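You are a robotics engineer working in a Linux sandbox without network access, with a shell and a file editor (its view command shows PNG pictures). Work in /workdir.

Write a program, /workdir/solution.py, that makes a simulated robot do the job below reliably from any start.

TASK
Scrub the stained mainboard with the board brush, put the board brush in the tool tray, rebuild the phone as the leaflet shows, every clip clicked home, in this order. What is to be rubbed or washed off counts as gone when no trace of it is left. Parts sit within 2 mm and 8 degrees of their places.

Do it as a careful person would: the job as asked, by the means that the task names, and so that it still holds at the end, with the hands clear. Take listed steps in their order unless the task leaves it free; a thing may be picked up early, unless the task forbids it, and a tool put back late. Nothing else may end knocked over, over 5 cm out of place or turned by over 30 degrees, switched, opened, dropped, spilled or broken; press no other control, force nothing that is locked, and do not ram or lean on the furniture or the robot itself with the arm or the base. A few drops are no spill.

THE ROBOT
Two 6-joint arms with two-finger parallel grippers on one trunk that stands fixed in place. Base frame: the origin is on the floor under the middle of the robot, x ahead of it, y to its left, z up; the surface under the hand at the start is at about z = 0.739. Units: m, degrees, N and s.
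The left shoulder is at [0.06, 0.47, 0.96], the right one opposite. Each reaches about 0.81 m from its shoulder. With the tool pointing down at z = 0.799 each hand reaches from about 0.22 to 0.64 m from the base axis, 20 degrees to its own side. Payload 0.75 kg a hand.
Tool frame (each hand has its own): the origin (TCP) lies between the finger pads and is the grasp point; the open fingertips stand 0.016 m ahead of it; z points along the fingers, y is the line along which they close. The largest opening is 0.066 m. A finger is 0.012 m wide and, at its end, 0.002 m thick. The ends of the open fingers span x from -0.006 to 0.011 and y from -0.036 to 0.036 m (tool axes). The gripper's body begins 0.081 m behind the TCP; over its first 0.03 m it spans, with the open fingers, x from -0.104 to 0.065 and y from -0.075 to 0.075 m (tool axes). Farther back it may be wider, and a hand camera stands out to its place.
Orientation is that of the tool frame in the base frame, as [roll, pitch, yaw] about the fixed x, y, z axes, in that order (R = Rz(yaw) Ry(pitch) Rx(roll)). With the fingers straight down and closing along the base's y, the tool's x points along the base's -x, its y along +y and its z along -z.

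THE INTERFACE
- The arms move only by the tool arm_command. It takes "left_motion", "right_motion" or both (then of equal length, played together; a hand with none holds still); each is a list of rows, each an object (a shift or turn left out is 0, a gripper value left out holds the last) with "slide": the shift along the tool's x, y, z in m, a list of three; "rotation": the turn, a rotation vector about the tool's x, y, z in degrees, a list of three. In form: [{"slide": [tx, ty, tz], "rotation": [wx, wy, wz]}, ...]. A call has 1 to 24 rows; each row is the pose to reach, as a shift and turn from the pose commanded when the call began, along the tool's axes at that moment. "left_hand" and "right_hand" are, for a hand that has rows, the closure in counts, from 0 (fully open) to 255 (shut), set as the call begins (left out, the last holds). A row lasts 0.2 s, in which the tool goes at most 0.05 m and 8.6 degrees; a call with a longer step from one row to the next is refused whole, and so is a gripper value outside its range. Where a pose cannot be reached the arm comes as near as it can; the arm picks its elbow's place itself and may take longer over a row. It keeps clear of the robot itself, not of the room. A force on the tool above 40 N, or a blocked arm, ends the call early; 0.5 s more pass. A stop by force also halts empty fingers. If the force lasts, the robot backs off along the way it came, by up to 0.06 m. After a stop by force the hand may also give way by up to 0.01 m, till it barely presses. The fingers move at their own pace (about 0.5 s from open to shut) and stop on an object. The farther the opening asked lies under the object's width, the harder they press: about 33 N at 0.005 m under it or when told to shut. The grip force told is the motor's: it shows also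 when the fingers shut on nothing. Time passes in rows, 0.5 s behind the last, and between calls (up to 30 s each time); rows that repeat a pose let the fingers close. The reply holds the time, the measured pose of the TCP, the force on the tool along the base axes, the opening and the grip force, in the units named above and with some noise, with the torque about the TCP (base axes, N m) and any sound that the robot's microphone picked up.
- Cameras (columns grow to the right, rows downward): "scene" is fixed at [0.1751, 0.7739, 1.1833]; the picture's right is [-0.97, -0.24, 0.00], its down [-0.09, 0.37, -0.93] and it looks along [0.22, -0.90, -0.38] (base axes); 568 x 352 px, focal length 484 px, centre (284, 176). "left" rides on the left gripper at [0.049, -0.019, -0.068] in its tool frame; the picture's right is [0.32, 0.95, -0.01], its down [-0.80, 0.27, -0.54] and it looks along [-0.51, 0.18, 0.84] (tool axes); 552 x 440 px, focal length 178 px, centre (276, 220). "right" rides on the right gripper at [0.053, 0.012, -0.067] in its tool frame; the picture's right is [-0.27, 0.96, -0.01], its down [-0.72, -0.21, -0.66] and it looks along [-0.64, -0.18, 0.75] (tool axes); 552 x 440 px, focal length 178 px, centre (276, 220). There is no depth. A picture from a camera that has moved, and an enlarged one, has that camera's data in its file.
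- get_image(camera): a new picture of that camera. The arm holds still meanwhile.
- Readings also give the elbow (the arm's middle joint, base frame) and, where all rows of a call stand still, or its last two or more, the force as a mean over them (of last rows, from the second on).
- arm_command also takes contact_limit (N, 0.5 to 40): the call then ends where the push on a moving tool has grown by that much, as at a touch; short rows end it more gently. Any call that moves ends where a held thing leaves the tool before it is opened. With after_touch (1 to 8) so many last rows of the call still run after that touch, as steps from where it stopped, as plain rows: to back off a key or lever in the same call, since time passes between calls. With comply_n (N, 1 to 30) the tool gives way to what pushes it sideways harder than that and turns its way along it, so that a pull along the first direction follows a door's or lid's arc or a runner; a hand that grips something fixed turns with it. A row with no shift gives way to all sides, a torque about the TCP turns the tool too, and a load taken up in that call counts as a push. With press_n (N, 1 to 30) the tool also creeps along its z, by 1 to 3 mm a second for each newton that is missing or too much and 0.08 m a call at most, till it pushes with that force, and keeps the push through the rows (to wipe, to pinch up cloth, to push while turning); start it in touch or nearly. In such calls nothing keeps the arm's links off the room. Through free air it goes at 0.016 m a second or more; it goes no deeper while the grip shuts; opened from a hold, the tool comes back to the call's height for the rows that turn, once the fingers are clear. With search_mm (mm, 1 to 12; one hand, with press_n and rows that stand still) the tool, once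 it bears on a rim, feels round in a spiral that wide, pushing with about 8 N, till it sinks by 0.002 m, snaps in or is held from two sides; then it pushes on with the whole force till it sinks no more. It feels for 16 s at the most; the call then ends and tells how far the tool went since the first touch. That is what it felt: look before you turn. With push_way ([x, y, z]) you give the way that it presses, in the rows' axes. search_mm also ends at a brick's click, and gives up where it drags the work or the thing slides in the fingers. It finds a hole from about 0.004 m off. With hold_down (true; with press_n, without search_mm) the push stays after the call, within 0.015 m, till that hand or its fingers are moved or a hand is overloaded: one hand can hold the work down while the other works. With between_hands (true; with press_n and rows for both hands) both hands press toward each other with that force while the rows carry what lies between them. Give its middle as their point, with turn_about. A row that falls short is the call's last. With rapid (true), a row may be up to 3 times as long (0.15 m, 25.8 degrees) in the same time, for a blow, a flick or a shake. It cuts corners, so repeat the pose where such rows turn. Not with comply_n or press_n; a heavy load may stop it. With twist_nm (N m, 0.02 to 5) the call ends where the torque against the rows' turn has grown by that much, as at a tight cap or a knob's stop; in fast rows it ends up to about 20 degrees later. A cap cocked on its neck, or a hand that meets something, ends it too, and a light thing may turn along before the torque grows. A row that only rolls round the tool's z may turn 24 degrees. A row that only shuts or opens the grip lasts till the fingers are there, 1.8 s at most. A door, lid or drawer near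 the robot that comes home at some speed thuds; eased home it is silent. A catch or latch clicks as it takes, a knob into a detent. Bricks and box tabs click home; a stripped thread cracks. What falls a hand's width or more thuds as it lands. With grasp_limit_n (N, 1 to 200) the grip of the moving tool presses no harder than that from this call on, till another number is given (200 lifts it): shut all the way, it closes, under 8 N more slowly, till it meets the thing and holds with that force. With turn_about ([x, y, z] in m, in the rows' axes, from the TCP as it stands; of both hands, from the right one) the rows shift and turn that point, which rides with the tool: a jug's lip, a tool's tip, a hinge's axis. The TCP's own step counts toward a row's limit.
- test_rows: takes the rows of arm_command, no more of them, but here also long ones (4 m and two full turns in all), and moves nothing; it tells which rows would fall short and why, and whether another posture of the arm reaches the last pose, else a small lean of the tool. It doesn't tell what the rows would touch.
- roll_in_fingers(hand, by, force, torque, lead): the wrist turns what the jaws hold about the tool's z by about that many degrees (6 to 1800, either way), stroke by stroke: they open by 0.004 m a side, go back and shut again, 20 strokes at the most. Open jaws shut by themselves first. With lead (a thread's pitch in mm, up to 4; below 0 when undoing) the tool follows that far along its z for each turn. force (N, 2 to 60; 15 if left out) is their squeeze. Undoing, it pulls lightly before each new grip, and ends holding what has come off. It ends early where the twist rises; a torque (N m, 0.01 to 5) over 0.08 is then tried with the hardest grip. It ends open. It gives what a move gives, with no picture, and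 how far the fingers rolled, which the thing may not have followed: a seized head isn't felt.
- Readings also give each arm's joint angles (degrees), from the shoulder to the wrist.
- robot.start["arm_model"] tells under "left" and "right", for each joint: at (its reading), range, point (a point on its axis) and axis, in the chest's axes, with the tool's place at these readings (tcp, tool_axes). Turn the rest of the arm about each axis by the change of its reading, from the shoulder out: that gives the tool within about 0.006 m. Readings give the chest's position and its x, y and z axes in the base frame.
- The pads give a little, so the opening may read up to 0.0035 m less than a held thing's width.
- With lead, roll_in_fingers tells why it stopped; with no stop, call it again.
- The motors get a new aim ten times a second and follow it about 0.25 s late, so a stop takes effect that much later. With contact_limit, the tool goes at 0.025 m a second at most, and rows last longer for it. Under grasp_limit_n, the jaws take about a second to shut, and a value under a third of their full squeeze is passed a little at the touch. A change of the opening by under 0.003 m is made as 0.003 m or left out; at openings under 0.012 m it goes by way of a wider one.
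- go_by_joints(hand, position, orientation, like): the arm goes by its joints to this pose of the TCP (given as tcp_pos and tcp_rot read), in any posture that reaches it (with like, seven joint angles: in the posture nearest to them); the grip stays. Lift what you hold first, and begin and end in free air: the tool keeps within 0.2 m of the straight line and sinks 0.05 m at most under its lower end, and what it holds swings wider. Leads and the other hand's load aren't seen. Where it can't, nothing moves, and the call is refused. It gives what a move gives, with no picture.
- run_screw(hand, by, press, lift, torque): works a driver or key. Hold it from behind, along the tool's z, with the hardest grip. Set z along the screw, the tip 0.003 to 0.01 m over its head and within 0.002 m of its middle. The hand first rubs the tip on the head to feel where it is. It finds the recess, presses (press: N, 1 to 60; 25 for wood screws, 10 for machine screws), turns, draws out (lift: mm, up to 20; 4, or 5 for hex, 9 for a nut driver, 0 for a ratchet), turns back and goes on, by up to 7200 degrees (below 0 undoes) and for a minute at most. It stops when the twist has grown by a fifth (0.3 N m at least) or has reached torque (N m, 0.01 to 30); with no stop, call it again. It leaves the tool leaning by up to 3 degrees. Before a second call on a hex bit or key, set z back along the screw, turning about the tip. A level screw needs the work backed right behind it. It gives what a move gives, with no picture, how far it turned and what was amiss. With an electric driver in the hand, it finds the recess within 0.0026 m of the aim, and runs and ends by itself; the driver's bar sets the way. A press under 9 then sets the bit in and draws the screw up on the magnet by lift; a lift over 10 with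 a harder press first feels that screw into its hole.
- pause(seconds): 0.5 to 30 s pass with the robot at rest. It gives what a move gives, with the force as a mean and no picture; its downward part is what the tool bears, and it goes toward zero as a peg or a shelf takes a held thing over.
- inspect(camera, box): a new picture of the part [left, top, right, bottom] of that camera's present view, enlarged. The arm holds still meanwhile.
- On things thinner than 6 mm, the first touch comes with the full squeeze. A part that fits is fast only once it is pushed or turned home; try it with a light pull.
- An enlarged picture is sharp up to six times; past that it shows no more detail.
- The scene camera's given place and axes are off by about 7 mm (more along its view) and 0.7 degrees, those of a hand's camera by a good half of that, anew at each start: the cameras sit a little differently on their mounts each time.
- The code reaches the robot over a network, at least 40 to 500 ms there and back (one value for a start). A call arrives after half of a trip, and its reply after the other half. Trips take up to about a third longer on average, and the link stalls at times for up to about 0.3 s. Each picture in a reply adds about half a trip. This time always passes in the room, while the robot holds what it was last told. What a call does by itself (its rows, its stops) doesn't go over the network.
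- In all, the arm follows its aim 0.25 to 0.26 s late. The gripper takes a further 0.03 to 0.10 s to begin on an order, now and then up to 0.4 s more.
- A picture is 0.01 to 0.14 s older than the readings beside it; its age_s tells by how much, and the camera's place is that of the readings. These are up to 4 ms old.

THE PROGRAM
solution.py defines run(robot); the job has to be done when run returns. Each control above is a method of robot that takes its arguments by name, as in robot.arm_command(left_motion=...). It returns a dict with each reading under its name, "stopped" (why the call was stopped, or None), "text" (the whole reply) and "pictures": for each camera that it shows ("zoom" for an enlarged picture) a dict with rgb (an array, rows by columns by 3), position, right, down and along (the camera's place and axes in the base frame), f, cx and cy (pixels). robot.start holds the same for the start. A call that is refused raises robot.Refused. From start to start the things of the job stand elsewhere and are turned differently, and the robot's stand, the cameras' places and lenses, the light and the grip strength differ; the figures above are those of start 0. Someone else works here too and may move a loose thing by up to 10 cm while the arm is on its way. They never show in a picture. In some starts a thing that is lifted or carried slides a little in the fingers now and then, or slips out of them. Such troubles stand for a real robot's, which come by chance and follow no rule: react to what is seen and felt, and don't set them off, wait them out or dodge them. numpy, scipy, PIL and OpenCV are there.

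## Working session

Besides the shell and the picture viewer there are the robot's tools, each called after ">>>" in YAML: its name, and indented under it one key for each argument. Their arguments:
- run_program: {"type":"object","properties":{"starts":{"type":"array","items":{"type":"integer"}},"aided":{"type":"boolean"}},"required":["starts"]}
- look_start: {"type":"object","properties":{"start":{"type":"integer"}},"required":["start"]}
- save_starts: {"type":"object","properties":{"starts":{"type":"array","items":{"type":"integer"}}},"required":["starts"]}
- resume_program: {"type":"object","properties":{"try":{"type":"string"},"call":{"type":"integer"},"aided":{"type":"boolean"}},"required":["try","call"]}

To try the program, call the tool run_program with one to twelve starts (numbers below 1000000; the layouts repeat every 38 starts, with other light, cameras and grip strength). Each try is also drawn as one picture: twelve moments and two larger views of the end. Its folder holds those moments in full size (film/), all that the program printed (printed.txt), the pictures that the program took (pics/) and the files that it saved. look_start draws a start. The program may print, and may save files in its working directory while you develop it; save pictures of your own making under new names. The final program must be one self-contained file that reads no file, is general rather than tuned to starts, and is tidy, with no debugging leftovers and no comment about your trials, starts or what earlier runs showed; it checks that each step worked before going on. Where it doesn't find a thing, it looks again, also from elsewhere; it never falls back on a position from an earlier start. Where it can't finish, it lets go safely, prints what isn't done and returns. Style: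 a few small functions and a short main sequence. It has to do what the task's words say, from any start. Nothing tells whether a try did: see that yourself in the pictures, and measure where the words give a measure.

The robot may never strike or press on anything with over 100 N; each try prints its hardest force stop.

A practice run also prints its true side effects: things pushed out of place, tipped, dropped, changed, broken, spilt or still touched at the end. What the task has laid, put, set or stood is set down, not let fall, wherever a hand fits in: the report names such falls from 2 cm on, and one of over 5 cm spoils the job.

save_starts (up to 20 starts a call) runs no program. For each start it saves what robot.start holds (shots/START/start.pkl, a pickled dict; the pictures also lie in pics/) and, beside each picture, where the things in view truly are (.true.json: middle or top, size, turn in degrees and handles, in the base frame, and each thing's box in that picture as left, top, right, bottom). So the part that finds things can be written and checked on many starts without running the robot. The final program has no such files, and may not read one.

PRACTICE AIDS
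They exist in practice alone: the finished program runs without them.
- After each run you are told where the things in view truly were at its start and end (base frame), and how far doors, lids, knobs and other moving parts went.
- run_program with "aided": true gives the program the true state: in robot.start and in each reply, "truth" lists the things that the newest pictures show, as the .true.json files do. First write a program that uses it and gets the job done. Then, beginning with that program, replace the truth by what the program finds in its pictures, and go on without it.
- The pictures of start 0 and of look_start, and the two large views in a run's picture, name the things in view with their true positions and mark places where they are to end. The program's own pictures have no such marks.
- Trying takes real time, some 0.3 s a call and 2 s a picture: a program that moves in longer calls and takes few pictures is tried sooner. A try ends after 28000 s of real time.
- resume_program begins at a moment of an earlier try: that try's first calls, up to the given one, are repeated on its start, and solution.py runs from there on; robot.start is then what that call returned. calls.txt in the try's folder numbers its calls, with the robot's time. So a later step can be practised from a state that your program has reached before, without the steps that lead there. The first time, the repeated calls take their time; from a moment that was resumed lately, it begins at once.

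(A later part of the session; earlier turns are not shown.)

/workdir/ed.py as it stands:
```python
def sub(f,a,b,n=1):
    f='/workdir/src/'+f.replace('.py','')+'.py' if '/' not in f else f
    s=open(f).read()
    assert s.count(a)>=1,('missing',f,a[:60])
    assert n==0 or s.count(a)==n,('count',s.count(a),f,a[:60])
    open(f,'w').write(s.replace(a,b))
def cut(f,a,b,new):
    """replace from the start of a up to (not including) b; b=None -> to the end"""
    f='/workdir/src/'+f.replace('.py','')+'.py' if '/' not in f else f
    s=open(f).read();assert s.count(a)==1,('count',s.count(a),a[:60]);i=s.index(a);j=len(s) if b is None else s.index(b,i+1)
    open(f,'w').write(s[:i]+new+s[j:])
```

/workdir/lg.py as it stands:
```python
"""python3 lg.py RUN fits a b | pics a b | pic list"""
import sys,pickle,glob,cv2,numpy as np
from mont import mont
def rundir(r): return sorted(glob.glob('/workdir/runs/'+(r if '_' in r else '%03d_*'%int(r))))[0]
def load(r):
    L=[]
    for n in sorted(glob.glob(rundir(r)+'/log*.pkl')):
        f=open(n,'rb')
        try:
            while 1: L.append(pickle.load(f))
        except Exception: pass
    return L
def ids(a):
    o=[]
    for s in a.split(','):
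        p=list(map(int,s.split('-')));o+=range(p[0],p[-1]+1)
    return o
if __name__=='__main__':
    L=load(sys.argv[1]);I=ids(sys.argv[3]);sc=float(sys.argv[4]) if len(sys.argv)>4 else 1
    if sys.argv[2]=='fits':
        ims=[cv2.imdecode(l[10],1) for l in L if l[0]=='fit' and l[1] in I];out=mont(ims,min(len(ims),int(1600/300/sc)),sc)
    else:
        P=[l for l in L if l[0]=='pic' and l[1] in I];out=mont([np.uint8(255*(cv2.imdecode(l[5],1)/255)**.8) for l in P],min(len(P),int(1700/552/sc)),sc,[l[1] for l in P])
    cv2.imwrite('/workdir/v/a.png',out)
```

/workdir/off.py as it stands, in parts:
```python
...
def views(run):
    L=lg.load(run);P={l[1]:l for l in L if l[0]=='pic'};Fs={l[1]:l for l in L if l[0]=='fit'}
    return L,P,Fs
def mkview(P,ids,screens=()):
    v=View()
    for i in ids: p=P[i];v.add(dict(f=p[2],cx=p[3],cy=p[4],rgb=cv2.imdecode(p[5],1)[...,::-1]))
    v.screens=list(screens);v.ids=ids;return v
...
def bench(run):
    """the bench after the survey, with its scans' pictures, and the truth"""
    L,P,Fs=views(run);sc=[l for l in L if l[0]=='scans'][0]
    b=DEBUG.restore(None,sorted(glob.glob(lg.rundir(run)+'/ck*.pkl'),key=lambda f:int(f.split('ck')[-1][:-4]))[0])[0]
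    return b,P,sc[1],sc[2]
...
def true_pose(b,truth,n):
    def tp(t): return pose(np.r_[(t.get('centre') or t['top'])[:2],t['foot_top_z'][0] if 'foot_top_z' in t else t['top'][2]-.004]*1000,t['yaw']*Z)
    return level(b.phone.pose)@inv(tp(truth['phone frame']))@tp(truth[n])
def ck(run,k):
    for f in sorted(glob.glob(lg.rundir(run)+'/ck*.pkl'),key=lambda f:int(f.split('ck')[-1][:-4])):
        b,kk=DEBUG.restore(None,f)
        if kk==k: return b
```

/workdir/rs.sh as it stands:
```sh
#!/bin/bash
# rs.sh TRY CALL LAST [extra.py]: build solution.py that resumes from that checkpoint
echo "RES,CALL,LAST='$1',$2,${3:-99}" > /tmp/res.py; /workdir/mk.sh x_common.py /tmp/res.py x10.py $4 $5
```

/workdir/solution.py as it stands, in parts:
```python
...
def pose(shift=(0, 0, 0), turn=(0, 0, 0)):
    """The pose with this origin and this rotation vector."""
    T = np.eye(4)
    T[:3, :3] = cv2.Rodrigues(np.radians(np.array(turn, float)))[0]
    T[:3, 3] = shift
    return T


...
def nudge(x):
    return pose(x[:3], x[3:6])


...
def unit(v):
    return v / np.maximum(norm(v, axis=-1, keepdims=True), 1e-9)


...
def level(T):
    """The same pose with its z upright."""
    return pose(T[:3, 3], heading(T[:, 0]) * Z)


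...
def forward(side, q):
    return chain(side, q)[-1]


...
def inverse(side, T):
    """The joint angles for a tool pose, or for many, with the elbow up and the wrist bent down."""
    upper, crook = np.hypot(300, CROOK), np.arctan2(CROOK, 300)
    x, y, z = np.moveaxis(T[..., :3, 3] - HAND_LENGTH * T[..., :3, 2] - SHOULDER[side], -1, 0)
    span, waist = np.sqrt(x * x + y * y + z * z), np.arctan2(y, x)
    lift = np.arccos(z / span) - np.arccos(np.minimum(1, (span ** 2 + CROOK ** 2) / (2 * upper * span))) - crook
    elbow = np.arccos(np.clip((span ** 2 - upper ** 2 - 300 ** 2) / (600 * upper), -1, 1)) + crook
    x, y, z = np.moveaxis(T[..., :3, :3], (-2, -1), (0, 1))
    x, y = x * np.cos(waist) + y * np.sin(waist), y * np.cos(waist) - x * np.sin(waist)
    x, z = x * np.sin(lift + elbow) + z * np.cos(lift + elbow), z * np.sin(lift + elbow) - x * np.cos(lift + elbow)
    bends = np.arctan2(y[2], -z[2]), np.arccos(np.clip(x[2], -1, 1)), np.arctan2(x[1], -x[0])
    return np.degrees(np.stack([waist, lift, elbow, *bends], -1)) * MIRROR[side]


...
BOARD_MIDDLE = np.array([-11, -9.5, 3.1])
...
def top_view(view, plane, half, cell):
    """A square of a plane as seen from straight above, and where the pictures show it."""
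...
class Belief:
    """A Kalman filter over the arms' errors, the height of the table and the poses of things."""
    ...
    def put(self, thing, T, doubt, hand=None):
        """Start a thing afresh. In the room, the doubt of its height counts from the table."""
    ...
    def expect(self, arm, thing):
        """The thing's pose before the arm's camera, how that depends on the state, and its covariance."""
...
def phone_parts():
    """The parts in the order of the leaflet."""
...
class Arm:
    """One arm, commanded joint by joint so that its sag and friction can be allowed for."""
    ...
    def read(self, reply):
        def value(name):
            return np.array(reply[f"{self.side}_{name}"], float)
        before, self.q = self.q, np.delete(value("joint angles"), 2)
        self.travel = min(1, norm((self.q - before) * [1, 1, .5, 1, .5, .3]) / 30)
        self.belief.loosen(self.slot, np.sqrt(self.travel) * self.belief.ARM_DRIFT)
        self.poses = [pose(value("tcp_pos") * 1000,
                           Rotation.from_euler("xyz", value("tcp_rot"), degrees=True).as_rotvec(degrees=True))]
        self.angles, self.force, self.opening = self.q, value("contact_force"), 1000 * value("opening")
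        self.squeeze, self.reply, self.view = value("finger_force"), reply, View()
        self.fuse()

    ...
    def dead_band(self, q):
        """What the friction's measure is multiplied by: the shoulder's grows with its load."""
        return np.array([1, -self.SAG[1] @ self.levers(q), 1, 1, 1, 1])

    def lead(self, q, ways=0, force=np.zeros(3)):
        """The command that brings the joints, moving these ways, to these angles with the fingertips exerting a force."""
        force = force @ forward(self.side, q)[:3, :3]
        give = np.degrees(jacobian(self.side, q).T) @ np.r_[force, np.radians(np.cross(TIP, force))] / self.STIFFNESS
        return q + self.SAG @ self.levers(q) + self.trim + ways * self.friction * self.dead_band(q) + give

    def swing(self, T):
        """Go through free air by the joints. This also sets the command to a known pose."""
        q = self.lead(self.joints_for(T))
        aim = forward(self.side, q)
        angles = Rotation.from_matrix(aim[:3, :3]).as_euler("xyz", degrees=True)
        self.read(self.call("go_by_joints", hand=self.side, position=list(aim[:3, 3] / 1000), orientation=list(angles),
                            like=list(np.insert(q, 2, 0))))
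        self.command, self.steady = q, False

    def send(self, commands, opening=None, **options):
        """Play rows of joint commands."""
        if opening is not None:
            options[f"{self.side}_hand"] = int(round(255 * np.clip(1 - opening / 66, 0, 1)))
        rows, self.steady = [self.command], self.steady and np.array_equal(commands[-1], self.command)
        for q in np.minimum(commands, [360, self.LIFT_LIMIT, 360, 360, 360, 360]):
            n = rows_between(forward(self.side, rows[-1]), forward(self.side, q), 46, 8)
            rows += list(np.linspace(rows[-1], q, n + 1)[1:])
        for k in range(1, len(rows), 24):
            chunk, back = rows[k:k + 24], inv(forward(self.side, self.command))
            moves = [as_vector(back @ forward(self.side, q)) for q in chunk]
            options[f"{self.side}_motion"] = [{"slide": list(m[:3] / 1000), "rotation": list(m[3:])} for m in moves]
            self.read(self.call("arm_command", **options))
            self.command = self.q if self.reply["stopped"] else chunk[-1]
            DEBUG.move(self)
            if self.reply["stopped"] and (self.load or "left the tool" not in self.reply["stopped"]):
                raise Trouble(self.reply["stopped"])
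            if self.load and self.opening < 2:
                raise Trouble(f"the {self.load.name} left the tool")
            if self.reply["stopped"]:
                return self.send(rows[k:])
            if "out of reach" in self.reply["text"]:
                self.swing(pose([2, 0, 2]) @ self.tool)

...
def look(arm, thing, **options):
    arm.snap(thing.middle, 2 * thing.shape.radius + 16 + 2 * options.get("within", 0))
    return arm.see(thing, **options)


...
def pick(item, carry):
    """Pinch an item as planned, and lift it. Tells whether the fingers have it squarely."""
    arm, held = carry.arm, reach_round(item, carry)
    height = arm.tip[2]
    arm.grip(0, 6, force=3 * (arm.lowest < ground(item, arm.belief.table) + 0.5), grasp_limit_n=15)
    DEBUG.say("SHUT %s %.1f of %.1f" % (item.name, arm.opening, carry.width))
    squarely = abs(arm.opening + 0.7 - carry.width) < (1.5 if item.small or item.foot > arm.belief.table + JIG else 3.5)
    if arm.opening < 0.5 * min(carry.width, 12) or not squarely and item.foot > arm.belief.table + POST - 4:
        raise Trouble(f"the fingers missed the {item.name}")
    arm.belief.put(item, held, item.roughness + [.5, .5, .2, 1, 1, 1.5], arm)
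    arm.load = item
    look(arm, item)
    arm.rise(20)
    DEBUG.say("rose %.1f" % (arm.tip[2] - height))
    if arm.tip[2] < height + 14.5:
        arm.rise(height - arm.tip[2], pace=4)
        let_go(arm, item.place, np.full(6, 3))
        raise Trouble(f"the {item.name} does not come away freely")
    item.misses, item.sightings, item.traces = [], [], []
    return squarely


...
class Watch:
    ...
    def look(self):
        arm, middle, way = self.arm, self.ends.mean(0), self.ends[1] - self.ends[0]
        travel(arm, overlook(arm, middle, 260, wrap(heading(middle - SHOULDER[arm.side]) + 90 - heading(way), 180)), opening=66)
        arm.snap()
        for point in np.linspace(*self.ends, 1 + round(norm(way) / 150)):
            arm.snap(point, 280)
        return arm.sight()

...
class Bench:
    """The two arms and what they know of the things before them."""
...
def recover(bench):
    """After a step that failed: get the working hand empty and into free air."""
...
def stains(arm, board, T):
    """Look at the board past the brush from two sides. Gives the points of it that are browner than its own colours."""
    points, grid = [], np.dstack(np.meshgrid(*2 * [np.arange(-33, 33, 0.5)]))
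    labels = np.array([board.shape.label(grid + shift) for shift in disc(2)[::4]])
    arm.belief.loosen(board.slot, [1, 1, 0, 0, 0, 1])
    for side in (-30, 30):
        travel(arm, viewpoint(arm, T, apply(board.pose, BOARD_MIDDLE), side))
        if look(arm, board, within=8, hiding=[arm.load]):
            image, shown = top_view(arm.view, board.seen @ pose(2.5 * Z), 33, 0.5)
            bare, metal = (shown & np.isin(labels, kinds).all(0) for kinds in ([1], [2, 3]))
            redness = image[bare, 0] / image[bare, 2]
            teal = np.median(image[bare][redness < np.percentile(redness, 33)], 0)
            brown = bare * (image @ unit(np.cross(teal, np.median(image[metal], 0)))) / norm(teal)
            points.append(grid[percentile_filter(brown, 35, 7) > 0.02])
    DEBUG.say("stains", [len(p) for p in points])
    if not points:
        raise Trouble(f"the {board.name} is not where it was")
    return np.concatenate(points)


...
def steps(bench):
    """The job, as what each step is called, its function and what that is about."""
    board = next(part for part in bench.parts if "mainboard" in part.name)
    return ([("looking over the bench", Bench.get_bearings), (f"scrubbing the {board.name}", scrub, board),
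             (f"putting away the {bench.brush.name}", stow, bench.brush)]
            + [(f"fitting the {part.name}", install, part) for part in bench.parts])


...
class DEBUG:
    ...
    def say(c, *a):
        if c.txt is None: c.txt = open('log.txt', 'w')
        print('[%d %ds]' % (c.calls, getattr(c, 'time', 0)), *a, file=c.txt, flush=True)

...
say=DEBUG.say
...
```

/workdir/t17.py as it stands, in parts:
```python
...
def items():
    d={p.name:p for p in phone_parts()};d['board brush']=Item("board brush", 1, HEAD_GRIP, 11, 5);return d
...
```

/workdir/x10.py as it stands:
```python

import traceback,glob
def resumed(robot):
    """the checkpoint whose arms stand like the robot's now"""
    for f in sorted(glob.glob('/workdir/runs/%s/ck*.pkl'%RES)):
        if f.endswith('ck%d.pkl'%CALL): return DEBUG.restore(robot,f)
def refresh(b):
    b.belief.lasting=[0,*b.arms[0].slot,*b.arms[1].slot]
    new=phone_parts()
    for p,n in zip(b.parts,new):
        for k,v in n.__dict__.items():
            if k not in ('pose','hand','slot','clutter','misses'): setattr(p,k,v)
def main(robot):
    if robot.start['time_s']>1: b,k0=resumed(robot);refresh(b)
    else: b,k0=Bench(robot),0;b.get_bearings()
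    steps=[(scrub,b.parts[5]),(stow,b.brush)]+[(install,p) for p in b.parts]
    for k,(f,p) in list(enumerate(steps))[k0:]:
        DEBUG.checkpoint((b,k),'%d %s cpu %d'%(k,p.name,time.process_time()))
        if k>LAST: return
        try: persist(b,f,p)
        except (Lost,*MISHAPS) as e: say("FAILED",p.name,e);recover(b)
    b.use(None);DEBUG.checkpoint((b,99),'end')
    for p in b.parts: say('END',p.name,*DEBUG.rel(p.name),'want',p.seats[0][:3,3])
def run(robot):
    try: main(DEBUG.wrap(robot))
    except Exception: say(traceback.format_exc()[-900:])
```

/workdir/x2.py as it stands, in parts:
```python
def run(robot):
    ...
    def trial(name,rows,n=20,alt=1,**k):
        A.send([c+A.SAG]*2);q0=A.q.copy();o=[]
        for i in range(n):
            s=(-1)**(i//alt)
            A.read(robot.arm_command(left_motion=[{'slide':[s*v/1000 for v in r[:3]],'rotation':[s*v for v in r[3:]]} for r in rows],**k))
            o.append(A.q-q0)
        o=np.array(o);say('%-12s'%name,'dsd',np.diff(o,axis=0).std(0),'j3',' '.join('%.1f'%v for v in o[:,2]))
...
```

```bash
cd /workdir && python3 - <<'E'
from ed import *
cut('i_job',"        if look(arm, board, within=8","    DEBUG.say(\"stains\"",'''        if not look(arm, board, within=8, hiding=[arm.load]):
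            continue
        image, shown = top_view(arm.view, board.seen @ pose(2.5 * Z), 33, 0.5)
        bare, metal = (shown & np.isin(labels, kinds).all(0) for kinds in ([1], [2, 3]))
        if bare.sum() > 3000 and metal.any():
            redness = image[bare, 0] / image[bare, 2]
            teal = np.median(image[bare][redness < np.percentile(redness, 33)], 0)
            brown = bare * (image @ unit(np.cross(teal, np.median(image[metal], 0)))) / norm(teal)
            points.append(grid[percentile_filter(brown, 35, 7) > 0.02])
''')
E
./rs.sh x 0
cat > smoke.py <<'E'
"""run the steps on a kinematic fake robot, to catch crashes"""
import solution as S
from off import *
import traceback,time,os
run=sys.argv[1];b=ck(run,1);truth=dict(DEBUG.truth);os.chdir('/tmp')
rng=np.random.default_rng(0);img=np.uint8(rng.uniform(100,140,(440,552,3)))
state={'w':10}
class Fake:
    class Refused(Exception): pass
    def __getattr__(s,name):
        def f(**k):
            side=k.get('hand') or k.get('camera') or ('left' if 'left_motion' in k else 'right' if 'right_motion' in k else b.arm.side)
            A=[a for a in b.arms if a.side==side][0];q=A.q;op=A.opening
            if name=='arm_command':
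                m=k[side+'_motion'][-1];c=inverse(side,forward(side,A.command)@pose(np.array(m['slide'])*1000,m['rotation']))
                d=c-A.lead(q);band=A.friction*A.dead_band(q);q=c-(A.lead(c)-c)-np.clip(d,-band,band)
                if side+'_hand' in k: op=max(66*(1-k[side+'_hand']/255),state['w']-.7 if 'grasp_limit_n' in k else 0)
            if name=='go_by_joints': c=np.delete(k['like'],2);q=c-(A.lead(c)-c)
            T=forward(side,q);E=T@A.given_mount
            p=dict(rgb=img,f=178.,cx=276.,cy=220.,position=E[:3,3]/1000,right=E[:3,0],down=E[:3,1],along=E[:3,2])
            r={'text':'','stopped':None,'time_s':1,'pictures':{side:p,'zoom':p}}
            for n,v in (('joint angles',np.insert(q,2,0)),('tcp_pos',T[:3,3]/1000),('tcp_rot',Rotation.from_matrix(T[:3,:3]).as_euler('xyz',degrees=True)),('contact_force',[0,0,0]),('moment',[0,0,0]),('opening',op/1000),('finger_force',0)): r[side+'_'+n]=v
            return r
        return f
new=phone_parts();b.parts=new
for a in b.arms: a.robot=Fake()
def obs(self,arm,view,thing,least=0,hints=0): thing.seen=self.expect(arm,thing)[0];return .8
S.Belief.observe=obs;S.Arm.hints=lambda *a,**k:[None]
def loc(self,item):
    self.belief.put(item,level(item.pose) if item.pose is not None else true_pose(b,truth,item.name),np.ones(6));item.clutter=lambda P:0
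S.Bench.locate=loc
op=S.pick
def pk(item,carry): state['w']=carry.width;return op(item,carry)
S.pick=pk
S.triangulate=lambda shape,sights,T,*a:(.8,T)
opr=S.press
def pr(arm,l): opr(arm,l);arm.clicks+=1
S.press=pr
for name,f,p in steps(b)[1:]:
    if f is stow or len(sys.argv)>2 and not any(w in name for w in sys.argv[2:]) or p.name not in truth: continue
    t=time.time()
    try: f(b,p);print(name,'ok %.0fs'%(time.time()-t))
    except Trouble as e: print(name,e,'%.0fs'%(time.time()-t));recover(b)
    except Exception: print(name,traceback.format_exc()[-800:])
E
timeout 200 python3 -u smoke.py 042_start154 scrub selfie cover bezel shield
```

```text
scrubbing the stained mainboard ^^
  File "/workdir/solution.py", line 2082, in scrub
    carry = take(bench, brush, [pose(middle, yaw * Z) @ inv(BRISTLES)])
  File "/workdir/solution.py", line 2000, in take
    carry, direct = plan_leg(bench, item, goals)
                    ~~~~~~~~^^^^^^^^^^^^^^^^^^^^
  File "/workdir/solution.py", line 1391, in plan_leg
    carry = plan_carry(bench, item, goals)
  File "/workdir/solution.py", line 1358, in plan_carry
    starts, widths, against, here = grasps(bench, item)
                                    ~~~~~~^^^^^^^^^^^^^
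  File "/workdir/solution.py", line 1316, in grasps
    centre, closing = apply(item.pose, [grip.x, grip.y, item.waist]), (item.pose @ spin(grip.yaw * Z))[:3, 1]
                                        ^^^^^^
AttributeError: 'tuple' object has no attribute 'x'

fitting the selfie camera the selfie camera is not at its seat 3s
fitting the board shield the board shield is not at its seat 3s
fitting the back cover the back cover is not at its seat 2s
fitting the camera bezel the camera bezel is not at its seat 1s
```

```bash
cd /workdir && sed -i 's/^new=phone_parts();b.parts=new/new=phone_parts();b.parts=new;b.brush.grips=HEAD_GRIP/' smoke.py && cat >> smoke.py <<'E'
E
timeout 200 python3 -u smoke.py 042_start154 scrub wide main loud batt ribb finger; cat > t58.py <<'E'
import solution as S
from off import *
b=ck('042_start171',1);L,P,F=views('042_start171');board=b.parts[5];A=b.arms[0]
fs=iter([l for f,l in F.items() if 'mainb' in l[2] and l[13] is False])
S.travel=lambda *a,**k:0
def lk(arm,t,**k): l=next(fs);arm.view=mkview(P,l[3],l[4]);t.seen=l[5]@nudge(l[7]);return 1
S.look=lk
import os;os.chdir('/tmp')
for _ in range(5): p=stains(A,board,A.tool);print(len(p),np.mean([*p, BOARD_MIDDLE[:2]], 0))
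E
timeout 100 python3 t58.py
```

```text
scrubbing the stained mainboard the board brush gives way in the fingers 0s
fitting the wide camera the wide camera is not at its seat 3s
fitting the main camera the main camera is not at its seat 3s
fitting the stained mainboard the stained mainboard is not at its seat 3s
fitting the loudspeaker the loudspeaker is not at its seat 1s
fitting the flat battery the flat battery is not at its seat 2s
fitting the link ribbon the link ribbon is not at its seat 1s
fitting the fingerprint sensor the fingerprint sensor is not at its seat 1s
3624 [-10.64  -8.53]
1032 [ -9.94 -17.01]
424 [-15.77 -12.87]
395 [-14.57 -14.24]
142 [ -9.4  -19.26]
```

>>> run_program:
  starts: [154,158,159,160,161,164,167,168,171,178,180,181]
  aided: true

```text
start 154: the program ran to its end; ended at 3215 s after 2574 calls; force stops 0; side effects: none; picture: runs/043_start154/film.png
truly, at the start (base frame, m): board brush middle [0.33, -0.02, 0.748], turned -95.0 degrees; stained mainboard middle [0.451, 0.106, 0.755], turned -101.0 degrees; tool tray top [0.24, -0.353, 0.744], turned -109.0 degrees; earpiece middle [0.54, -0.045, 0.755], turned 66.0 degrees; coin motor middle [0.48, -0.028, 0.755], turned 76.0 degrees; charging board middle [0.479, 0.03, 0.755], turned 67.0 degrees; flat battery middle [0.411, -0.424, 0.755], turned 58.0 degrees; main camera middle [0.514, 0.232, 0.743], turned 80.0 degrees; wide camera middle [0.614, 0.085, 0.743], turned -94.0 degrees; selfie camera middle [0.55, 0.01, 0.755], turned -101.0 degrees; loudspeaker middle [0.413, 0.034, 0.755], turned -114.0 degrees; link ribbon middle [0.33, -0.403, 0.753], turned 78.0 degrees; board shield middle [0.335, -0.515, 0.753], turned 83.0 degrees; fingerprint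 sensor middle [0.405, -0.017, 0.754], turned -101.0 degrees; back cover middle [0.478, -0.496, 0.756], turned -116.0 degrees; camera bezel middle [0.398, -0.534, 0.753], turned 73.0 degrees
truly, at the end (base frame, m): board brush middle [0.242, -0.352, 0.752], turned -109.0 degrees; stained mainboard middle [0.437, -0.184, 0.765], turned -54.0 degrees; tool tray top [0.24, -0.353, 0.744], turned -109.0 degrees; earpiece middle [0.408, -0.159, 0.765], turned 126.0 degrees; flat battery middle [0.465, -0.216, 0.765], turned -54.0 degrees; main camera middle [0.434, -0.144, 0.766], turned -144.0 degrees; link ribbon middle [0.446, -0.246, 0.767], turned 126.0 degrees; board shield middle [0.429, -0.174, 0.767], turned -53.0 degrees; fingerprint sensor middle [0.433, -0.179, 0.769], turned -149.0 degrees; back cover middle [0.454, -0.208, 0.769], turned -53.0 degrees; camera bezel middle [0.438, -0.15, 0.771], turned 126.0 degrees; large parts tray middle [0.403, -0.477, 0.748], turned -102.0 degrees; tool tray middle [0.24, -0.353, 0.75], turned -109.0 degrees; phone frame middle [0.454, -0.208, 0.765], turned -54.0 degrees; phone jig middle [0.453, -0.208, 0.753], turned -54.0 degrees; grey barrel plug middle [0.406, -0.685, 0.745], turned 80.0 degrees

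start 158: the program ran to its end; ended at 4802 s after 3405 calls; force stops 0; side effects: phone bezel is still touched; picture: runs/043_start158/film.png
truly, at the start (base frame, m): board brush middle [0.297, 0.163, 0.746], turned -87.0 degrees; stained mainboard middle [0.393, 0.324, 0.753], turned -68.0 degrees; tool tray top [0.363, -0.141, 0.742], turned -81.0 degrees; coin motor middle [0.49, 0.222, 0.753], turned 103.0 degrees; charging board middle [0.455, 0.266, 0.754], turned -58.0 degrees; flat battery middle [0.543, -0.145, 0.754], turned -76.0 degrees; main camera middle [0.252, 0.15, 0.742], turned -59.0 degrees; wide camera middle [0.318, 0.267, 0.742], turned -46.0 degrees; selfie camera middle [0.528, 0.297, 0.754], turned -68.0 degrees; loudspeaker middle [0.404, 0.244, 0.754], turned -43.0 degrees; link ribbon middle [0.458, -0.152, 0.752], turned 98.0 degrees; board shield middle [0.501, -0.262, 0.752], turned 127.0 degrees; fingerprint sensor middle [0.422, 0.199, 0.753], turned 109.0 degrees; back cover middle [0.631, -0.194, 0.755], turned 92.0 degrees; camera bezel middle [0.572, -0.254, 0.752], turned 76.0 degrees; tool tray middle [0.363, -0.141, 0.748], turned -81.0 degrees
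truly, at the end (base frame, m): board brush middle [0.369, -0.141, 0.75], turned -81.0 degrees; tool tray top [0.363, -0.141, 0.743], turned -81.0 degrees; main camera middle [0.495, 0.111, 0.765], turned -78.0 degrees; wide camera middle [0.498, 0.095, 0.765], turned 12.0 degrees; board shield middle [0.478, 0.085, 0.766], turned -78.0 degrees; fingerprint sensor middle [0.479, 0.079, 0.768], turned 64.0 degrees; back cover middle [0.486, 0.044, 0.768], turned -78.0 degrees; camera bezel middle [0.499, 0.113, 0.789], turned 95.0 degrees; phone frame middle [0.486, 0.044, 0.763], turned -78.0 degrees; phone jig middle [0.486, 0.044, 0.752], turned -78.0 degrees; small parts tray middle [0.454, 0.295, 0.746], turned -68.0 degrees; phone leaflet middle [0.803, 0.133, 0.871], turned -87.0 degrees; tool tray middle [0.363, -0.141, 0.748], turned -81.0 degrees; large parts tray middle [0.557, -0.202, 0.747], turned -83.0 degrees; grey barrel plug middle [0.625, -0.405, 0.744], turned 102.0 degrees; red banana plug middle [0.626, -0.425, 0.744], turned 102.0 degrees

start 159: the program ran to its end; ended at 4460 s after 3191 calls; force stops 0; side effects: none; picture: runs/043_start159/film.png
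truly, at the start (base frame, m): board brush middle [0.303, 0.071, 0.754], turned -95.0 degrees; stained mainboard middle [0.486, 0.209, 0.761], turned -96.0 degrees; tool tray top [0.279, -0.234, 0.75], turned -103.0 degrees; charging board middle [0.517, 0.129, 0.762], turned -83.0 degrees; flat battery middle [0.432, -0.315, 0.762], turned 90.0 degrees; main camera middle [0.602, -0.024, 0.75], turned 107.0 degrees; loudspeaker middle [0.455, 0.14, 0.762], turned -120.0 degrees; link ribbon middle [0.358, -0.316, 0.76], turned -91.0 degrees; board shield middle [0.385, -0.425, 0.76], turned -87.0 degrees; fingerprint sensor middle [0.45, 0.083, 0.761], turned -96.0 degrees; back cover middle [0.506, -0.369, 0.763], turned 73.0 degrees; camera bezel middle [0.443, -0.425, 0.761], turned 93.0 degrees; phone frame middle [0.473, -0.094, 0.771], turned -88.0 degrees; phone jig middle [0.473, -0.094, 0.76], turned -88.0 degrees; tool tray middle [0.279, -0.234, 0.756], turned -103.0 degrees; small parts tray middle [0.526, 0.155, 0.754], turned -96.0 degrees
truly, at the end (base frame, m): board brush middle [0.28, -0.238, 0.758], turned -103.0 degrees; stained mainboard middle [0.471, -0.066, 0.771], turned -88.0 degrees; tool tray top [0.279, -0.234, 0.75], turned -103.0 degrees; earpiece middle [0.462, -0.028, 0.771], turned -86.0 degrees; charging board middle [0.461, -0.157, 0.772], turned -88.0 degrees; flat battery middle [0.478, -0.108, 0.772], turned -87.0 degrees; main camera middle [0.492, -0.03, 0.773], turned -178.0 degrees; wide camera middle [0.493, -0.046, 0.773], turned 2.0 degrees; loudspeaker middle [0.493, -0.156, 0.772], turned -88.0 degrees; link ribbon middle [0.445, -0.122, 0.774], turned -88.0 degrees; board shield middle [0.471, -0.052, 0.774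], turned -88.0 degrees; fingerprint sensor middle [0.299, 0.114, 0.753], turned -21.0 degrees; back cover middle [0.472, -0.095, 0.776], turned -88.0 degrees; camera bezel middle [0.492, -0.038, 0.778], turned -88.0 degrees; large parts tray middle [0.437, -0.37, 0.755], turned -91.0 degrees; tool tray middle [0.279, -0.234, 0.756], turned -103.0 degrees

start 160: the program ran to its end; ended at 3709 s after 2928 calls; force stops 0; side effects: none; picture: runs/043_start160/film.png
truly, at the start (base frame, m): board brush middle [0.315, 0.104, 0.755], turned -83.0 degrees; stained mainboard middle [0.425, 0.298, 0.762], turned -79.0 degrees; tool tray top [0.315, -0.17, 0.751], turned -87.0 degrees; charging board middle [0.479, 0.228, 0.762], turned -106.0 degrees; flat battery middle [0.494, -0.207, 0.763], turned -68.0 degrees; main camera middle [0.244, 0.343, 0.75], turned 83.0 degrees; loudspeaker middle [0.418, 0.219, 0.762], turned 94.0 degrees; link ribbon middle [0.414, -0.214, 0.761], turned 96.0 degrees; board shield middle [0.453, -0.321, 0.761], turned -80.0 degrees; fingerprint sensor middle [0.426, 0.166, 0.761], turned -79.0 degrees; back cover middle [0.584, -0.254, 0.764], turned 98.0 degrees; camera bezel middle [0.521, -0.314, 0.761], turned -69.0 degrees; tool tray middle [0.315, -0.17, 0.757], turned -87.0 degrees; phone frame middle [0.489, 0.001, 0.772], turned -89.0 degrees; phone jig middle [0.489, 0.001, 0.76], turned -89.0 degrees; large parts tray middle [0.506, -0.262, 0.756], turned -84.0 degrees
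truly, at the end (base frame, m): board brush middle [0.32, -0.171, 0.759], turned -87.0 degrees; tool tray top [0.315, -0.17, 0.751], turned -87.0 degrees; wide camera middle [0.511, 0.049, 0.773], turned 180.0 degrees; board shield middle [0.489, 0.044, 0.774], turned -91.0 degrees; fingerprint sensor middle [0.489, 0.037, 0.776], turned -87.0 degrees; back cover middle [0.49, 0.001, 0.776], turned -90.0 degrees; camera bezel middle [0.512, 0.057, 0.778], turned -88.0 degrees; small parts tray middle [0.48, 0.257, 0.755], turned -80.0 degrees; screen cloth middle [0.543, 0.505, 0.769], its own corners [[0.645, 0.52, 0.754], [0.606, 0.537, 0.749], [0.454, 0.567, 0.748], [0.564, 0.403, 0.754]], 24% lying open; large parts tray middle [0.507, -0.262, 0.756], turned -84.0 degrees; tool tray middle [0.315, -0.17, 0.757], turned -87.0 degrees; grey barrel plug middle [0.566, -0.403, 0.752], turned 69.0 degrees; red banana plug middle [0.552, -0.484, 0.752], turned 94.0 degrees; yellow banana plug middle [0.554, -0.504, 0.752], turned 94.0 degrees; black banana plug middle [0.555, -0.524, 0.752], turned 94.0 degrees; blue banana plug middle [0.556, -0.544, 0.752], turned 94.0 degrees

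start 161: the program ran to its end; ended at 4259 s after 2807 calls; force stops 2, the hardest at 40 N; side effects: none; picture: runs/043_start161/film.png
truly, at the start (base frame, m): board brush middle [0.331, 0.048, 0.756], turned -60.0 degrees; stained mainboard middle [0.418, 0.248, 0.763], turned -82.0 degrees; tool tray top [0.354, -0.233, 0.752], turned -76.0 degrees; charging board middle [0.471, 0.184, 0.763], turned -90.0 degrees; flat battery middle [0.533, -0.253, 0.764], turned 103.0 degrees; main camera middle [0.432, 0.227, 0.755], turned -116.0 degrees; wide camera middle [0.365, 0.236, 0.755], turned 28.0 degrees; loudspeaker middle [0.409, 0.17, 0.763], turned 87.0 degrees; link ribbon middle [0.462, -0.28, 0.763], turned 105.0 degrees; board shield middle [0.52, -0.372, 0.762], turned -54.0 degrees; fingerprint sensor middle [0.415, 0.117, 0.762], turned -81.0 degrees; back cover middle [0.623, -0.288, 0.766], turned 92.0 degrees; camera bezel middle [0.576, -0.359, 0.763], turned -81.0 degrees; phone frame middle [0.486, -0.05, 0.773], turned -74.0 degrees; tool tray middle [0.354, -0.233, 0.758], turned -76.0 degrees; phone jig middle [0.486, -0.05, 0.761], turned -74.0 degrees
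truly, at the end (base frame, m): board brush middle [0.361, -0.234, 0.76], turned -77.0 degrees; stained mainboard middle [0.479, -0.021, 0.773], turned -75.0 degrees; tool tray top [0.354, -0.233, 0.752], turned -76.0 degrees; earpiece middle [0.461, 0.013, 0.773], turned 106.0 degrees; coin motor middle [0.445, 0.008, 0.773], turned -87.0 degrees; charging board middle [0.489, -0.113, 0.773], turned -74.0 degrees; flat battery middle [0.494, -0.061, 0.773], turned -74.0 degrees; main camera middle [0.491, 0.018, 0.774], turned -76.0 degrees; wide camera middle [0.495, 0.003, 0.774], turned -75.0 degrees; selfie camera middle [0.475, 0.017, 0.773], turned -77.0 degrees; loudspeaker middle [0.521, -0.105, 0.773], turned 106.0 degrees; link ribbon middle [0.467, -0.082, 0.775], turned 105.0 degrees; board shield middle [0.475, -0.009, 0.775], turned -74.0 degrees; fingerprint sensor middle [0.477, -0.015, 0.777], turned -97.0 degrees; back cover middle [0.487, -0.049, 0.777], turned -75.0 degrees; camera bezel middle [0.493, 0.01, 0.779], turned -74.0 degrees

start 164: the program ran to its end; ended at 4669 s after 3550 calls; force stops 1, the hardest at 40 N; side effects: none; picture: runs/043_start164/film.png
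truly, at the start (base frame, m): board brush middle [0.428, 0.074, 0.748], turned -98.0 degrees; stained mainboard middle [0.563, 0.269, 0.755], turned -90.0 degrees; tool tray top [0.398, -0.201, 0.745], turned -103.0 degrees; earpiece middle [0.678, 0.14, 0.755], turned -90.0 degrees; coin motor middle [0.621, 0.14, 0.755], turned 74.0 degrees; charging board middle [0.601, 0.194, 0.756], turned -78.0 degrees; flat battery middle [0.576, -0.243, 0.756], turned -100.0 degrees; main camera middle [0.439, 0.21, 0.744], turned -66.0 degrees; wide camera middle [0.516, 0.3, 0.748], turned 92.0 degrees; loudspeaker middle [0.535, 0.197, 0.756], turned -100.0 degrees; link ribbon middle [0.493, -0.239, 0.754], turned 90.0 degrees; board shield middle [0.526, -0.359, 0.754], turned -101.0 degrees; fingerprint sensor middle [0.54, 0.14, 0.755], turned -90.0 degrees; back cover middle [0.662, -0.301, 0.757], turned -102.0 degrees; camera bezel middle [0.589, -0.356, 0.754], turned 60.0 degrees; tool tray middle [0.398, -0.201, 0.751], turned -103.0 degrees
truly, at the end (base frame, m): board brush middle [0.406, -0.204, 0.753], turned -103.0 degrees; stained mainboard middle [0.567, -0.01, 0.765], turned -83.0 degrees; tool tray top [0.398, -0.201, 0.745], turned -103.0 degrees; earpiece middle [0.554, 0.026, 0.765], turned -83.0 degrees; coin motor middle [0.538, 0.024, 0.765], turned 80.0 degrees; charging board middle [0.564, -0.104, 0.766], turned -82.0 degrees; flat battery middle [0.577, -0.052, 0.766], turned -83.0 degrees; main camera middle [0.584, 0.026, 0.767], turned -173.0 degrees; wide camera middle [0.586, 0.011, 0.767], turned 99.0 degrees; selfie camera middle [0.569, 0.028, 0.766], turned -81.0 degrees; loudspeaker middle [0.597, -0.099, 0.766], turned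 -83.0 degrees; link ribbon middle [0.546, -0.069, 0.768], turned 97.0 degrees; board shield middle [0.565, 0.002, 0.768], turned -85.0 degrees; fingerprint sensor middle [0.566, -0.004, 0.77], turned -26.0 degrees; back cover middle [0.571, -0.04, 0.77], turned -84.0 degrees; camera bezel middle [0.589, -0.356, 0.754], turned 60.0 degrees

start 167: the program ran to its end; ended at 3605 s after 2679 calls; force stops 0; side effects: none; picture: runs/043_start167/film.png
truly, at the start (base frame, m): board brush middle [0.303, 0.051, 0.754], turned -82.0 degrees; stained mainboard middle [0.389, 0.27, 0.761], turned -74.0 degrees; tool tray top [0.358, -0.179, 0.75], turned -80.0 degrees; charging board middle [0.45, 0.206, 0.761], turned 111.0 degrees; flat battery middle [0.549, -0.231, 0.763], turned -67.0 degrees; main camera middle [0.487, 0.244, 0.754], turned 155.0 degrees; loudspeaker middle [0.388, 0.19, 0.762], turned -73.0 degrees; link ribbon middle [0.473, -0.25, 0.761], turned 102.0 degrees; board shield middle [0.527, -0.346, 0.761], turned 99.0 degrees; fingerprint sensor middle [0.401, 0.135, 0.76], turned -69.0 degrees; back cover middle [0.639, -0.275, 0.765], turned -90.0 degrees; camera bezel middle [0.591, -0.337, 0.761], turned -82.0 degrees; small parts tray middle [0.446, 0.235, 0.754], turned -74.0 degrees; tool tray middle [0.358, -0.179, 0.756], turned -80.0 degrees; phone frame middle [0.496, -0.02, 0.771], turned -116.0 degrees; phone jig middle [0.496, -0.02, 0.76], turned -116.0 degrees
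truly, at the end (base frame, m): board brush middle [0.349, -0.18, 0.757], turned -85.0 degrees; stained mainboard middle [0.509, 0.006, 0.771], turned -117.0 degrees; tool tray top [0.358, -0.179, 0.75], turned -80.0 degrees; earpiece middle [0.519, 0.042, 0.771], turned 64.0 degrees; charging board middle [0.456, -0.07, 0.771], turned -116.0 degrees; flat battery middle [0.494, -0.035, 0.772], turned -117.0 degrees; main camera middle [0.544, 0.026, 0.773], turned 63.0 degrees; wide camera middle [0.537, 0.012, 0.773], turned 64.0 degrees; loudspeaker middle [0.485, -0.085, 0.772], turned -117.0 degrees; link ribbon middle [0.46, -0.032, 0.773], turned 63.0 degrees; board shield middle [0.515, 0.017, 0.774], turned -119.0 degrees; fingerprint sensor middle [0.512, 0.012, 0.775], turned -77.0 degrees; back cover middle [0.496, -0.021, 0.775], turned -116.0 degrees; camera bezel middle [0.541, 0.02, 0.778], turned -115.0 degrees; screen cloth middle [0.467, 0.484, 0.768], its own corners [[0.565, 0.517, 0.753], [0.523, 0.526, 0.748], [0.368, 0.528, 0.747], [0.507, 0.387, 0.753]], 24% lying open; small parts tray middle [0.447, 0.235, 0.754], turned -74.0 degrees

start 168: the program ran to its end; ended at 4801 s after 3446 calls; force stops 0; side effects: phone cover is still touched; picture: runs/043_start168/film.png
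truly, at the start (base frame, m): board brush middle [0.386, 0.091, 0.75], turned -90.0 degrees; stained mainboard middle [0.505, 0.31, 0.757], turned -87.0 degrees; tool tray top [0.391, -0.138, 0.746], turned -87.0 degrees; charging board middle [0.547, 0.234, 0.757], turned 83.0 degrees; flat battery middle [0.562, -0.203, 0.758], turned 90.0 degrees; main camera middle [0.587, 0.331, 0.749], turned 168.0 degrees; wide camera middle [0.437, 0.062, 0.745], turned 53.0 degrees; loudspeaker middle [0.488, 0.236, 0.757], turned -73.0 degrees; link ribbon middle [0.48, -0.209, 0.756], turned 91.0 degrees; board shield middle [0.511, -0.313, 0.756], turned 67.0 degrees; fingerprint sensor middle [0.49, 0.181, 0.756], turned 117.0 degrees; back cover middle [0.637, -0.262, 0.759], turned 82.0 degrees; camera bezel middle [0.572, -0.313, 0.756], turned 77.0 degrees; tool tray middle [0.391, -0.138, 0.752], turned -87.0 degrees; phone frame middle [0.544, 0.004, 0.766], turned -101.0 degrees; small parts tray middle [0.552, 0.262, 0.749], turned -87.0 degrees
truly, at the end (base frame, m): board brush middle [0.395, -0.141, 0.754], turned -87.0 degrees; stained mainboard middle [0.548, 0.032, 0.767], turned -101.0 degrees; tool tray top [0.391, -0.138, 0.746], turned -87.0 degrees; earpiece middle [0.548, 0.07, 0.767], turned -101.0 degrees; charging board middle [0.517, -0.056, 0.767], turned -101.0 degrees; flat battery middle [0.545, -0.01, 0.767], turned -100.0 degrees; main camera middle [0.576, 0.061, 0.768], turned 79.0 degrees; wide camera middle [0.573, 0.046, 0.768], turned 168.0 degrees; loudspeaker middle [0.55, -0.062, 0.767], turned -101.0 degrees; link ribbon middle [0.511, -0.017, 0.769], turned 79.0 degrees; board shield middle [0.631, 0.065, 0.754], turned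 -105.0 degrees; fingerprint sensor middle [0.562, 0.038, 0.769], turned -78.0 degrees; back cover middle [0.544, 0.004, 0.776], turned -100.0 degrees; camera bezel middle [0.572, -0.313, 0.756], turned 77.0 degrees; phone frame middle [0.543, 0.003, 0.766], turned -101.0 degrees; phone jig middle [0.544, 0.003, 0.755], turned -101.0 degrees

start 171: the program ran to its end; ended at 4800 s after 3470 calls; force stops 0; side effects: phone port board is still touched; picture: runs/043_start171/film.png
truly, at the start (base frame, m): board brush middle [0.34, 0.102, 0.747], turned -76.0 degrees; stained mainboard middle [0.414, 0.317, 0.754], turned -78.0 degrees; tool tray top [0.381, -0.151, 0.743], turned -83.0 degrees; earpiece middle [0.553, 0.214, 0.754], turned -78.0 degrees; coin motor middle [0.492, 0.2, 0.754], turned 86.0 degrees; charging board middle [0.464, 0.254, 0.754], turned 94.0 degrees; flat battery middle [0.569, -0.194, 0.754], turned -108.0 degrees; main camera middle [0.593, 0.077, 0.742], turned -62.0 degrees; wide camera middle [0.519, 0.149, 0.742], turned 179.0 degrees; selfie camera middle [0.541, 0.265, 0.754], turned -71.0 degrees; loudspeaker middle [0.409, 0.241, 0.754], turned 111.0 degrees; link ribbon middle [0.483, -0.206, 0.753], turned 99.0 degrees; board shield middle [0.535, -0.313, 0.753], turned 108.0 degrees; fingerprint sensor middle [0.419, 0.184, 0.753], turned 85.0 degrees; back cover middle [0.656, -0.234, 0.756], turned -93.0 degrees; camera bezel middle [0.592, -0.306, 0.753], turned -92.0 degrees
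truly, at the end (base frame, m): board brush middle [0.388, -0.153, 0.751], turned -83.0 degrees; stained mainboard middle [0.496, 0.048, 0.769], turned -47.0 degrees; tool tray top [0.381, -0.151, 0.743], turned -83.0 degrees; earpiece middle [0.464, 0.069, 0.771], turned -47.0 degrees; charging board middle [0.549, -0.029, 0.765], turned -47.0 degrees; flat battery middle [0.569, -0.194, 0.754], turned -108.0 degrees; main camera middle [0.488, 0.088, 0.772], turned -46.0 degrees; wide camera middle [0.499, 0.076, 0.771], turned 44.0 degrees; selfie camera middle [0.474, 0.079, 0.771], turned -47.0 degrees; loudspeaker middle [0.572, -0.006, 0.766], turned -46.0 degrees; link ribbon middle [0.483, -0.206, 0.753], turned 99.0 degrees; board shield middle [0.535, -0.313, 0.753], turned 108.0 degrees; fingerprint sensor middle [0.415, 0.188, 0.753], turned 84.0 degrees; back cover middle [0.656, -0.234, 0.756], turned -93.0 degrees; camera bezel middle [0.592, -0.306, 0.753], turned -92.0 degrees; phone frame middle [0.515, 0.026, 0.767], turned -47.0 degrees

start 178: the program ran to its end; ended at 3553 s after 2576 calls; force stops 0; side effects: none; picture: runs/043_start178/film.png
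truly, at the start (base frame, m): board brush middle [0.303, -0.033, 0.743], turned -89.0 degrees; stained mainboard middle [0.416, 0.174, 0.75], turned -94.0 degrees; tool tray top [0.226, -0.281, 0.739], turned -95.0 degrees; earpiece middle [0.523, 0.038, 0.75], turned -94.0 degrees; coin motor middle [0.526, 0.091, 0.75], turned -102.0 degrees; charging board middle [0.451, 0.092, 0.75], turned 68.0 degrees; flat battery middle [0.416, -0.339, 0.75], turned -97.0 degrees; main camera middle [0.524, 0.133, 0.746], turned 154.0 degrees; selfie camera middle [0.462, 0.039, 0.75], turned -100.0 degrees; loudspeaker middle [0.387, 0.104, 0.75], turned -77.0 degrees; link ribbon middle [0.333, -0.335, 0.749], turned 87.0 degrees; board shield middle [0.359, -0.451, 0.748], turned 108.0 degrees; fingerprint sensor middle [0.385, 0.047, 0.749], turned -94.0 degrees; back cover middle [0.5, -0.403, 0.752], turned 77.0 degrees; camera bezel middle [0.427, -0.46, 0.749], turned 94.0 degrees; phone frame middle [0.426, -0.143, 0.76], turned -91.0 degrees
truly, at the end (base frame, m): board brush middle [0.23, -0.285, 0.747], turned -95.0 degrees; stained mainboard middle [0.426, -0.114, 0.76], turned -91.0 degrees; tool tray top [0.226, -0.281, 0.739], turned -95.0 degrees; earpiece middle [0.418, -0.076, 0.76], turned -91.0 degrees; coin motor middle [0.402, -0.076, 0.76], turned -118.0 degrees; charging board middle [0.41, -0.206, 0.76], turned -90.0 degrees; flat battery middle [0.429, -0.156, 0.761], turned -91.0 degrees; main camera middle [0.448, -0.08, 0.762], turned 179.0 degrees; wide camera middle [0.448, -0.096, 0.761], turned -2.0 degrees; loudspeaker middle [0.443, -0.206, 0.761], turned -91.0 degrees; link ribbon middle [0.397, -0.169, 0.762], turned 89.0 degrees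; board shield middle [0.426, -0.101, 0.762], turned -91.0 degrees; fingerprint sensor middle [0.426, -0.107, 0.764], turned 122.0 degrees; back cover middle [0.425, -0.143, 0.764], turned -91.0 degrees; camera bezel middle [0.448, -0.088, 0.766], turned 89.0 degrees; large parts tray middle [0.419, -0.397, 0.743], turned -94.0 degrees

start 180: the program ran to its end; ended at 4307 s after 2933 calls; force stops 0; side effects: none; picture: runs/043_start180/film.png
truly, at the start (base frame, m): board brush middle [0.338, 0.07, 0.75], turned -124.0 degrees; stained mainboard middle [0.472, 0.273, 0.757], turned -90.0 degrees; tool tray top [0.328, -0.196, 0.747], turned -86.0 degrees; charging board middle [0.515, 0.2, 0.758], turned 76.0 degrees; flat battery middle [0.525, -0.239, 0.757], turned 90.0 degrees; wide camera middle [0.346, 0.244, 0.746], turned 122.0 degrees; loudspeaker middle [0.447, 0.195, 0.758], turned -117.0 degrees; link ribbon middle [0.444, -0.247, 0.756], turned 93.0 degrees; board shield middle [0.481, -0.362, 0.756], turned -66.0 degrees; fingerprint sensor middle [0.45, 0.143, 0.757], turned -90.0 degrees; back cover middle [0.606, -0.296, 0.759], turned 85.0 degrees; camera bezel middle [0.545, -0.352, 0.756], turned 87.0 degrees; tool tray middle [0.328, -0.196, 0.753], turned -86.0 degrees; phone frame middle [0.508, -0.037, 0.767], turned -108.0 degrees; phone jig middle [0.508, -0.037, 0.756], turned -108.0 degrees; small parts tray middle [0.517, 0.223, 0.75], turned -90.0 degrees
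truly, at the end (base frame, m): board brush middle [0.331, -0.199, 0.755], turned -86.0 degrees; tool tray top [0.328, -0.196, 0.747], turned -86.0 degrees; board shield middle [0.521, 0.003, 0.77], turned -109.0 degrees; fingerprint sensor middle [0.519, -0.003, 0.772], turned -59.0 degrees; back cover middle [0.508, -0.037, 0.772], turned -110.0 degrees; camera bezel middle [0.547, 0.009, 0.774], turned 67.0 degrees; tool tray middle [0.328, -0.196, 0.753], turned -86.0 degrees; large parts tray middle [0.534, -0.299, 0.751], turned -87.0 degrees; grey barrel plug middle [0.548, -0.509, 0.747], turned 90.0 degrees; small parts tray middle [0.517, 0.223, 0.75], turned -90.0 degrees; red banana plug middle [0.545, -0.529, 0.747], turned 90.0 degrees; screen cloth middle [0.609, 0.459, 0.764], its own corners [[0.712, 0.466, 0.749], [0.674, 0.486, 0.744], [0.525, 0.527, 0.743], [0.623, 0.355, 0.75]], 24% lying open; yellow banana plug middle [0.545, -0.549, 0.747], turned 90.0 degrees; black banana plug middle [0.545, -0.569, 0.747], turned 90.0 degrees; blue banana plug middle [0.544, -0.589, 0.747], turned 90.0 degrees; green banana plug middle [0.544, -0.609, 0.747], turned 90.0 degrees

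start 181: the program ran to its end; ended at 4740 s after 3386 calls; force stops 0; side effects: none; picture: runs/043_start181/film.png
truly, at the start (base frame, m): board brush middle [0.339, 0.03, 0.742], turned -89.0 degrees; stained mainboard middle [0.527, 0.224, 0.748], turned -87.0 degrees; tool tray top [0.39, -0.263, 0.738], turned -91.0 degrees; charging board middle [0.572, 0.147, 0.749], turned 117.0 degrees; flat battery middle [0.578, -0.282, 0.749], turned -89.0 degrees; main camera middle [0.489, 0.13, 0.741], turned -15.0 degrees; loudspeaker middle [0.51, 0.151, 0.749], turned 77.0 degrees; link ribbon middle [0.492, -0.288, 0.747], turned -86.0 degrees; board shield middle [0.532, -0.406, 0.747], turned 112.0 degrees; back cover middle [0.662, -0.332, 0.75], turned 98.0 degrees; camera bezel middle [0.606, -0.396, 0.748], turned -73.0 degrees; tool tray middle [0.39, -0.263, 0.744], turned -91.0 degrees; phone frame middle [0.567, -0.082, 0.758], turned -137.0 degrees; phone jig middle [0.567, -0.082, 0.747], turned -137.0 degrees; small parts tray middle [0.574, 0.177, 0.741], turned -87.0 degrees; large parts tray middle [0.589, -0.338, 0.742], turned -85.0 degrees
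truly, at the end (base frame, m): board brush middle [0.386, -0.264, 0.746], turned -91.0 degrees; stained mainboard middle [0.588, -0.062, 0.758], turned -137.0 degrees; tool tray top [0.39, -0.263, 0.738], turned -91.0 degrees; charging board middle [0.51, -0.114, 0.759], turned -138.0 degrees; flat battery middle [0.56, -0.094, 0.759], turned -138.0 degrees; loudspeaker middle [0.533, -0.137, 0.759], turned 43.0 degrees; link ribbon middle [0.529, -0.078, 0.761], turned -137.0 degrees; board shield middle [0.598, -0.053, 0.761], turned -138.0 degrees; fingerprint sensor middle [0.593, -0.057, 0.763], turned 75.0 degrees; back cover middle [0.567, -0.081, 0.763], turned -137.0 degrees; camera bezel middle [0.623, -0.059, 0.765], turned 46.0 degrees; tool tray middle [0.39, -0.263, 0.744], turned -91.0 degrees; large parts tray middle [0.589, -0.339, 0.742], turned -85.0 degrees; screen cloth middle [0.637, 0.421, 0.755], its own corners [[0.739, 0.433, 0.74], [0.7, 0.451, 0.735], [0.549, 0.486, 0.735], [0.654, 0.318, 0.741]], 24% lying open; grey barrel plug middle [0.615, -0.548, 0.739], turned 92.0 degrees; small parts tray middle [0.575, 0.177, 0.741], turned -87.0 degrees
```

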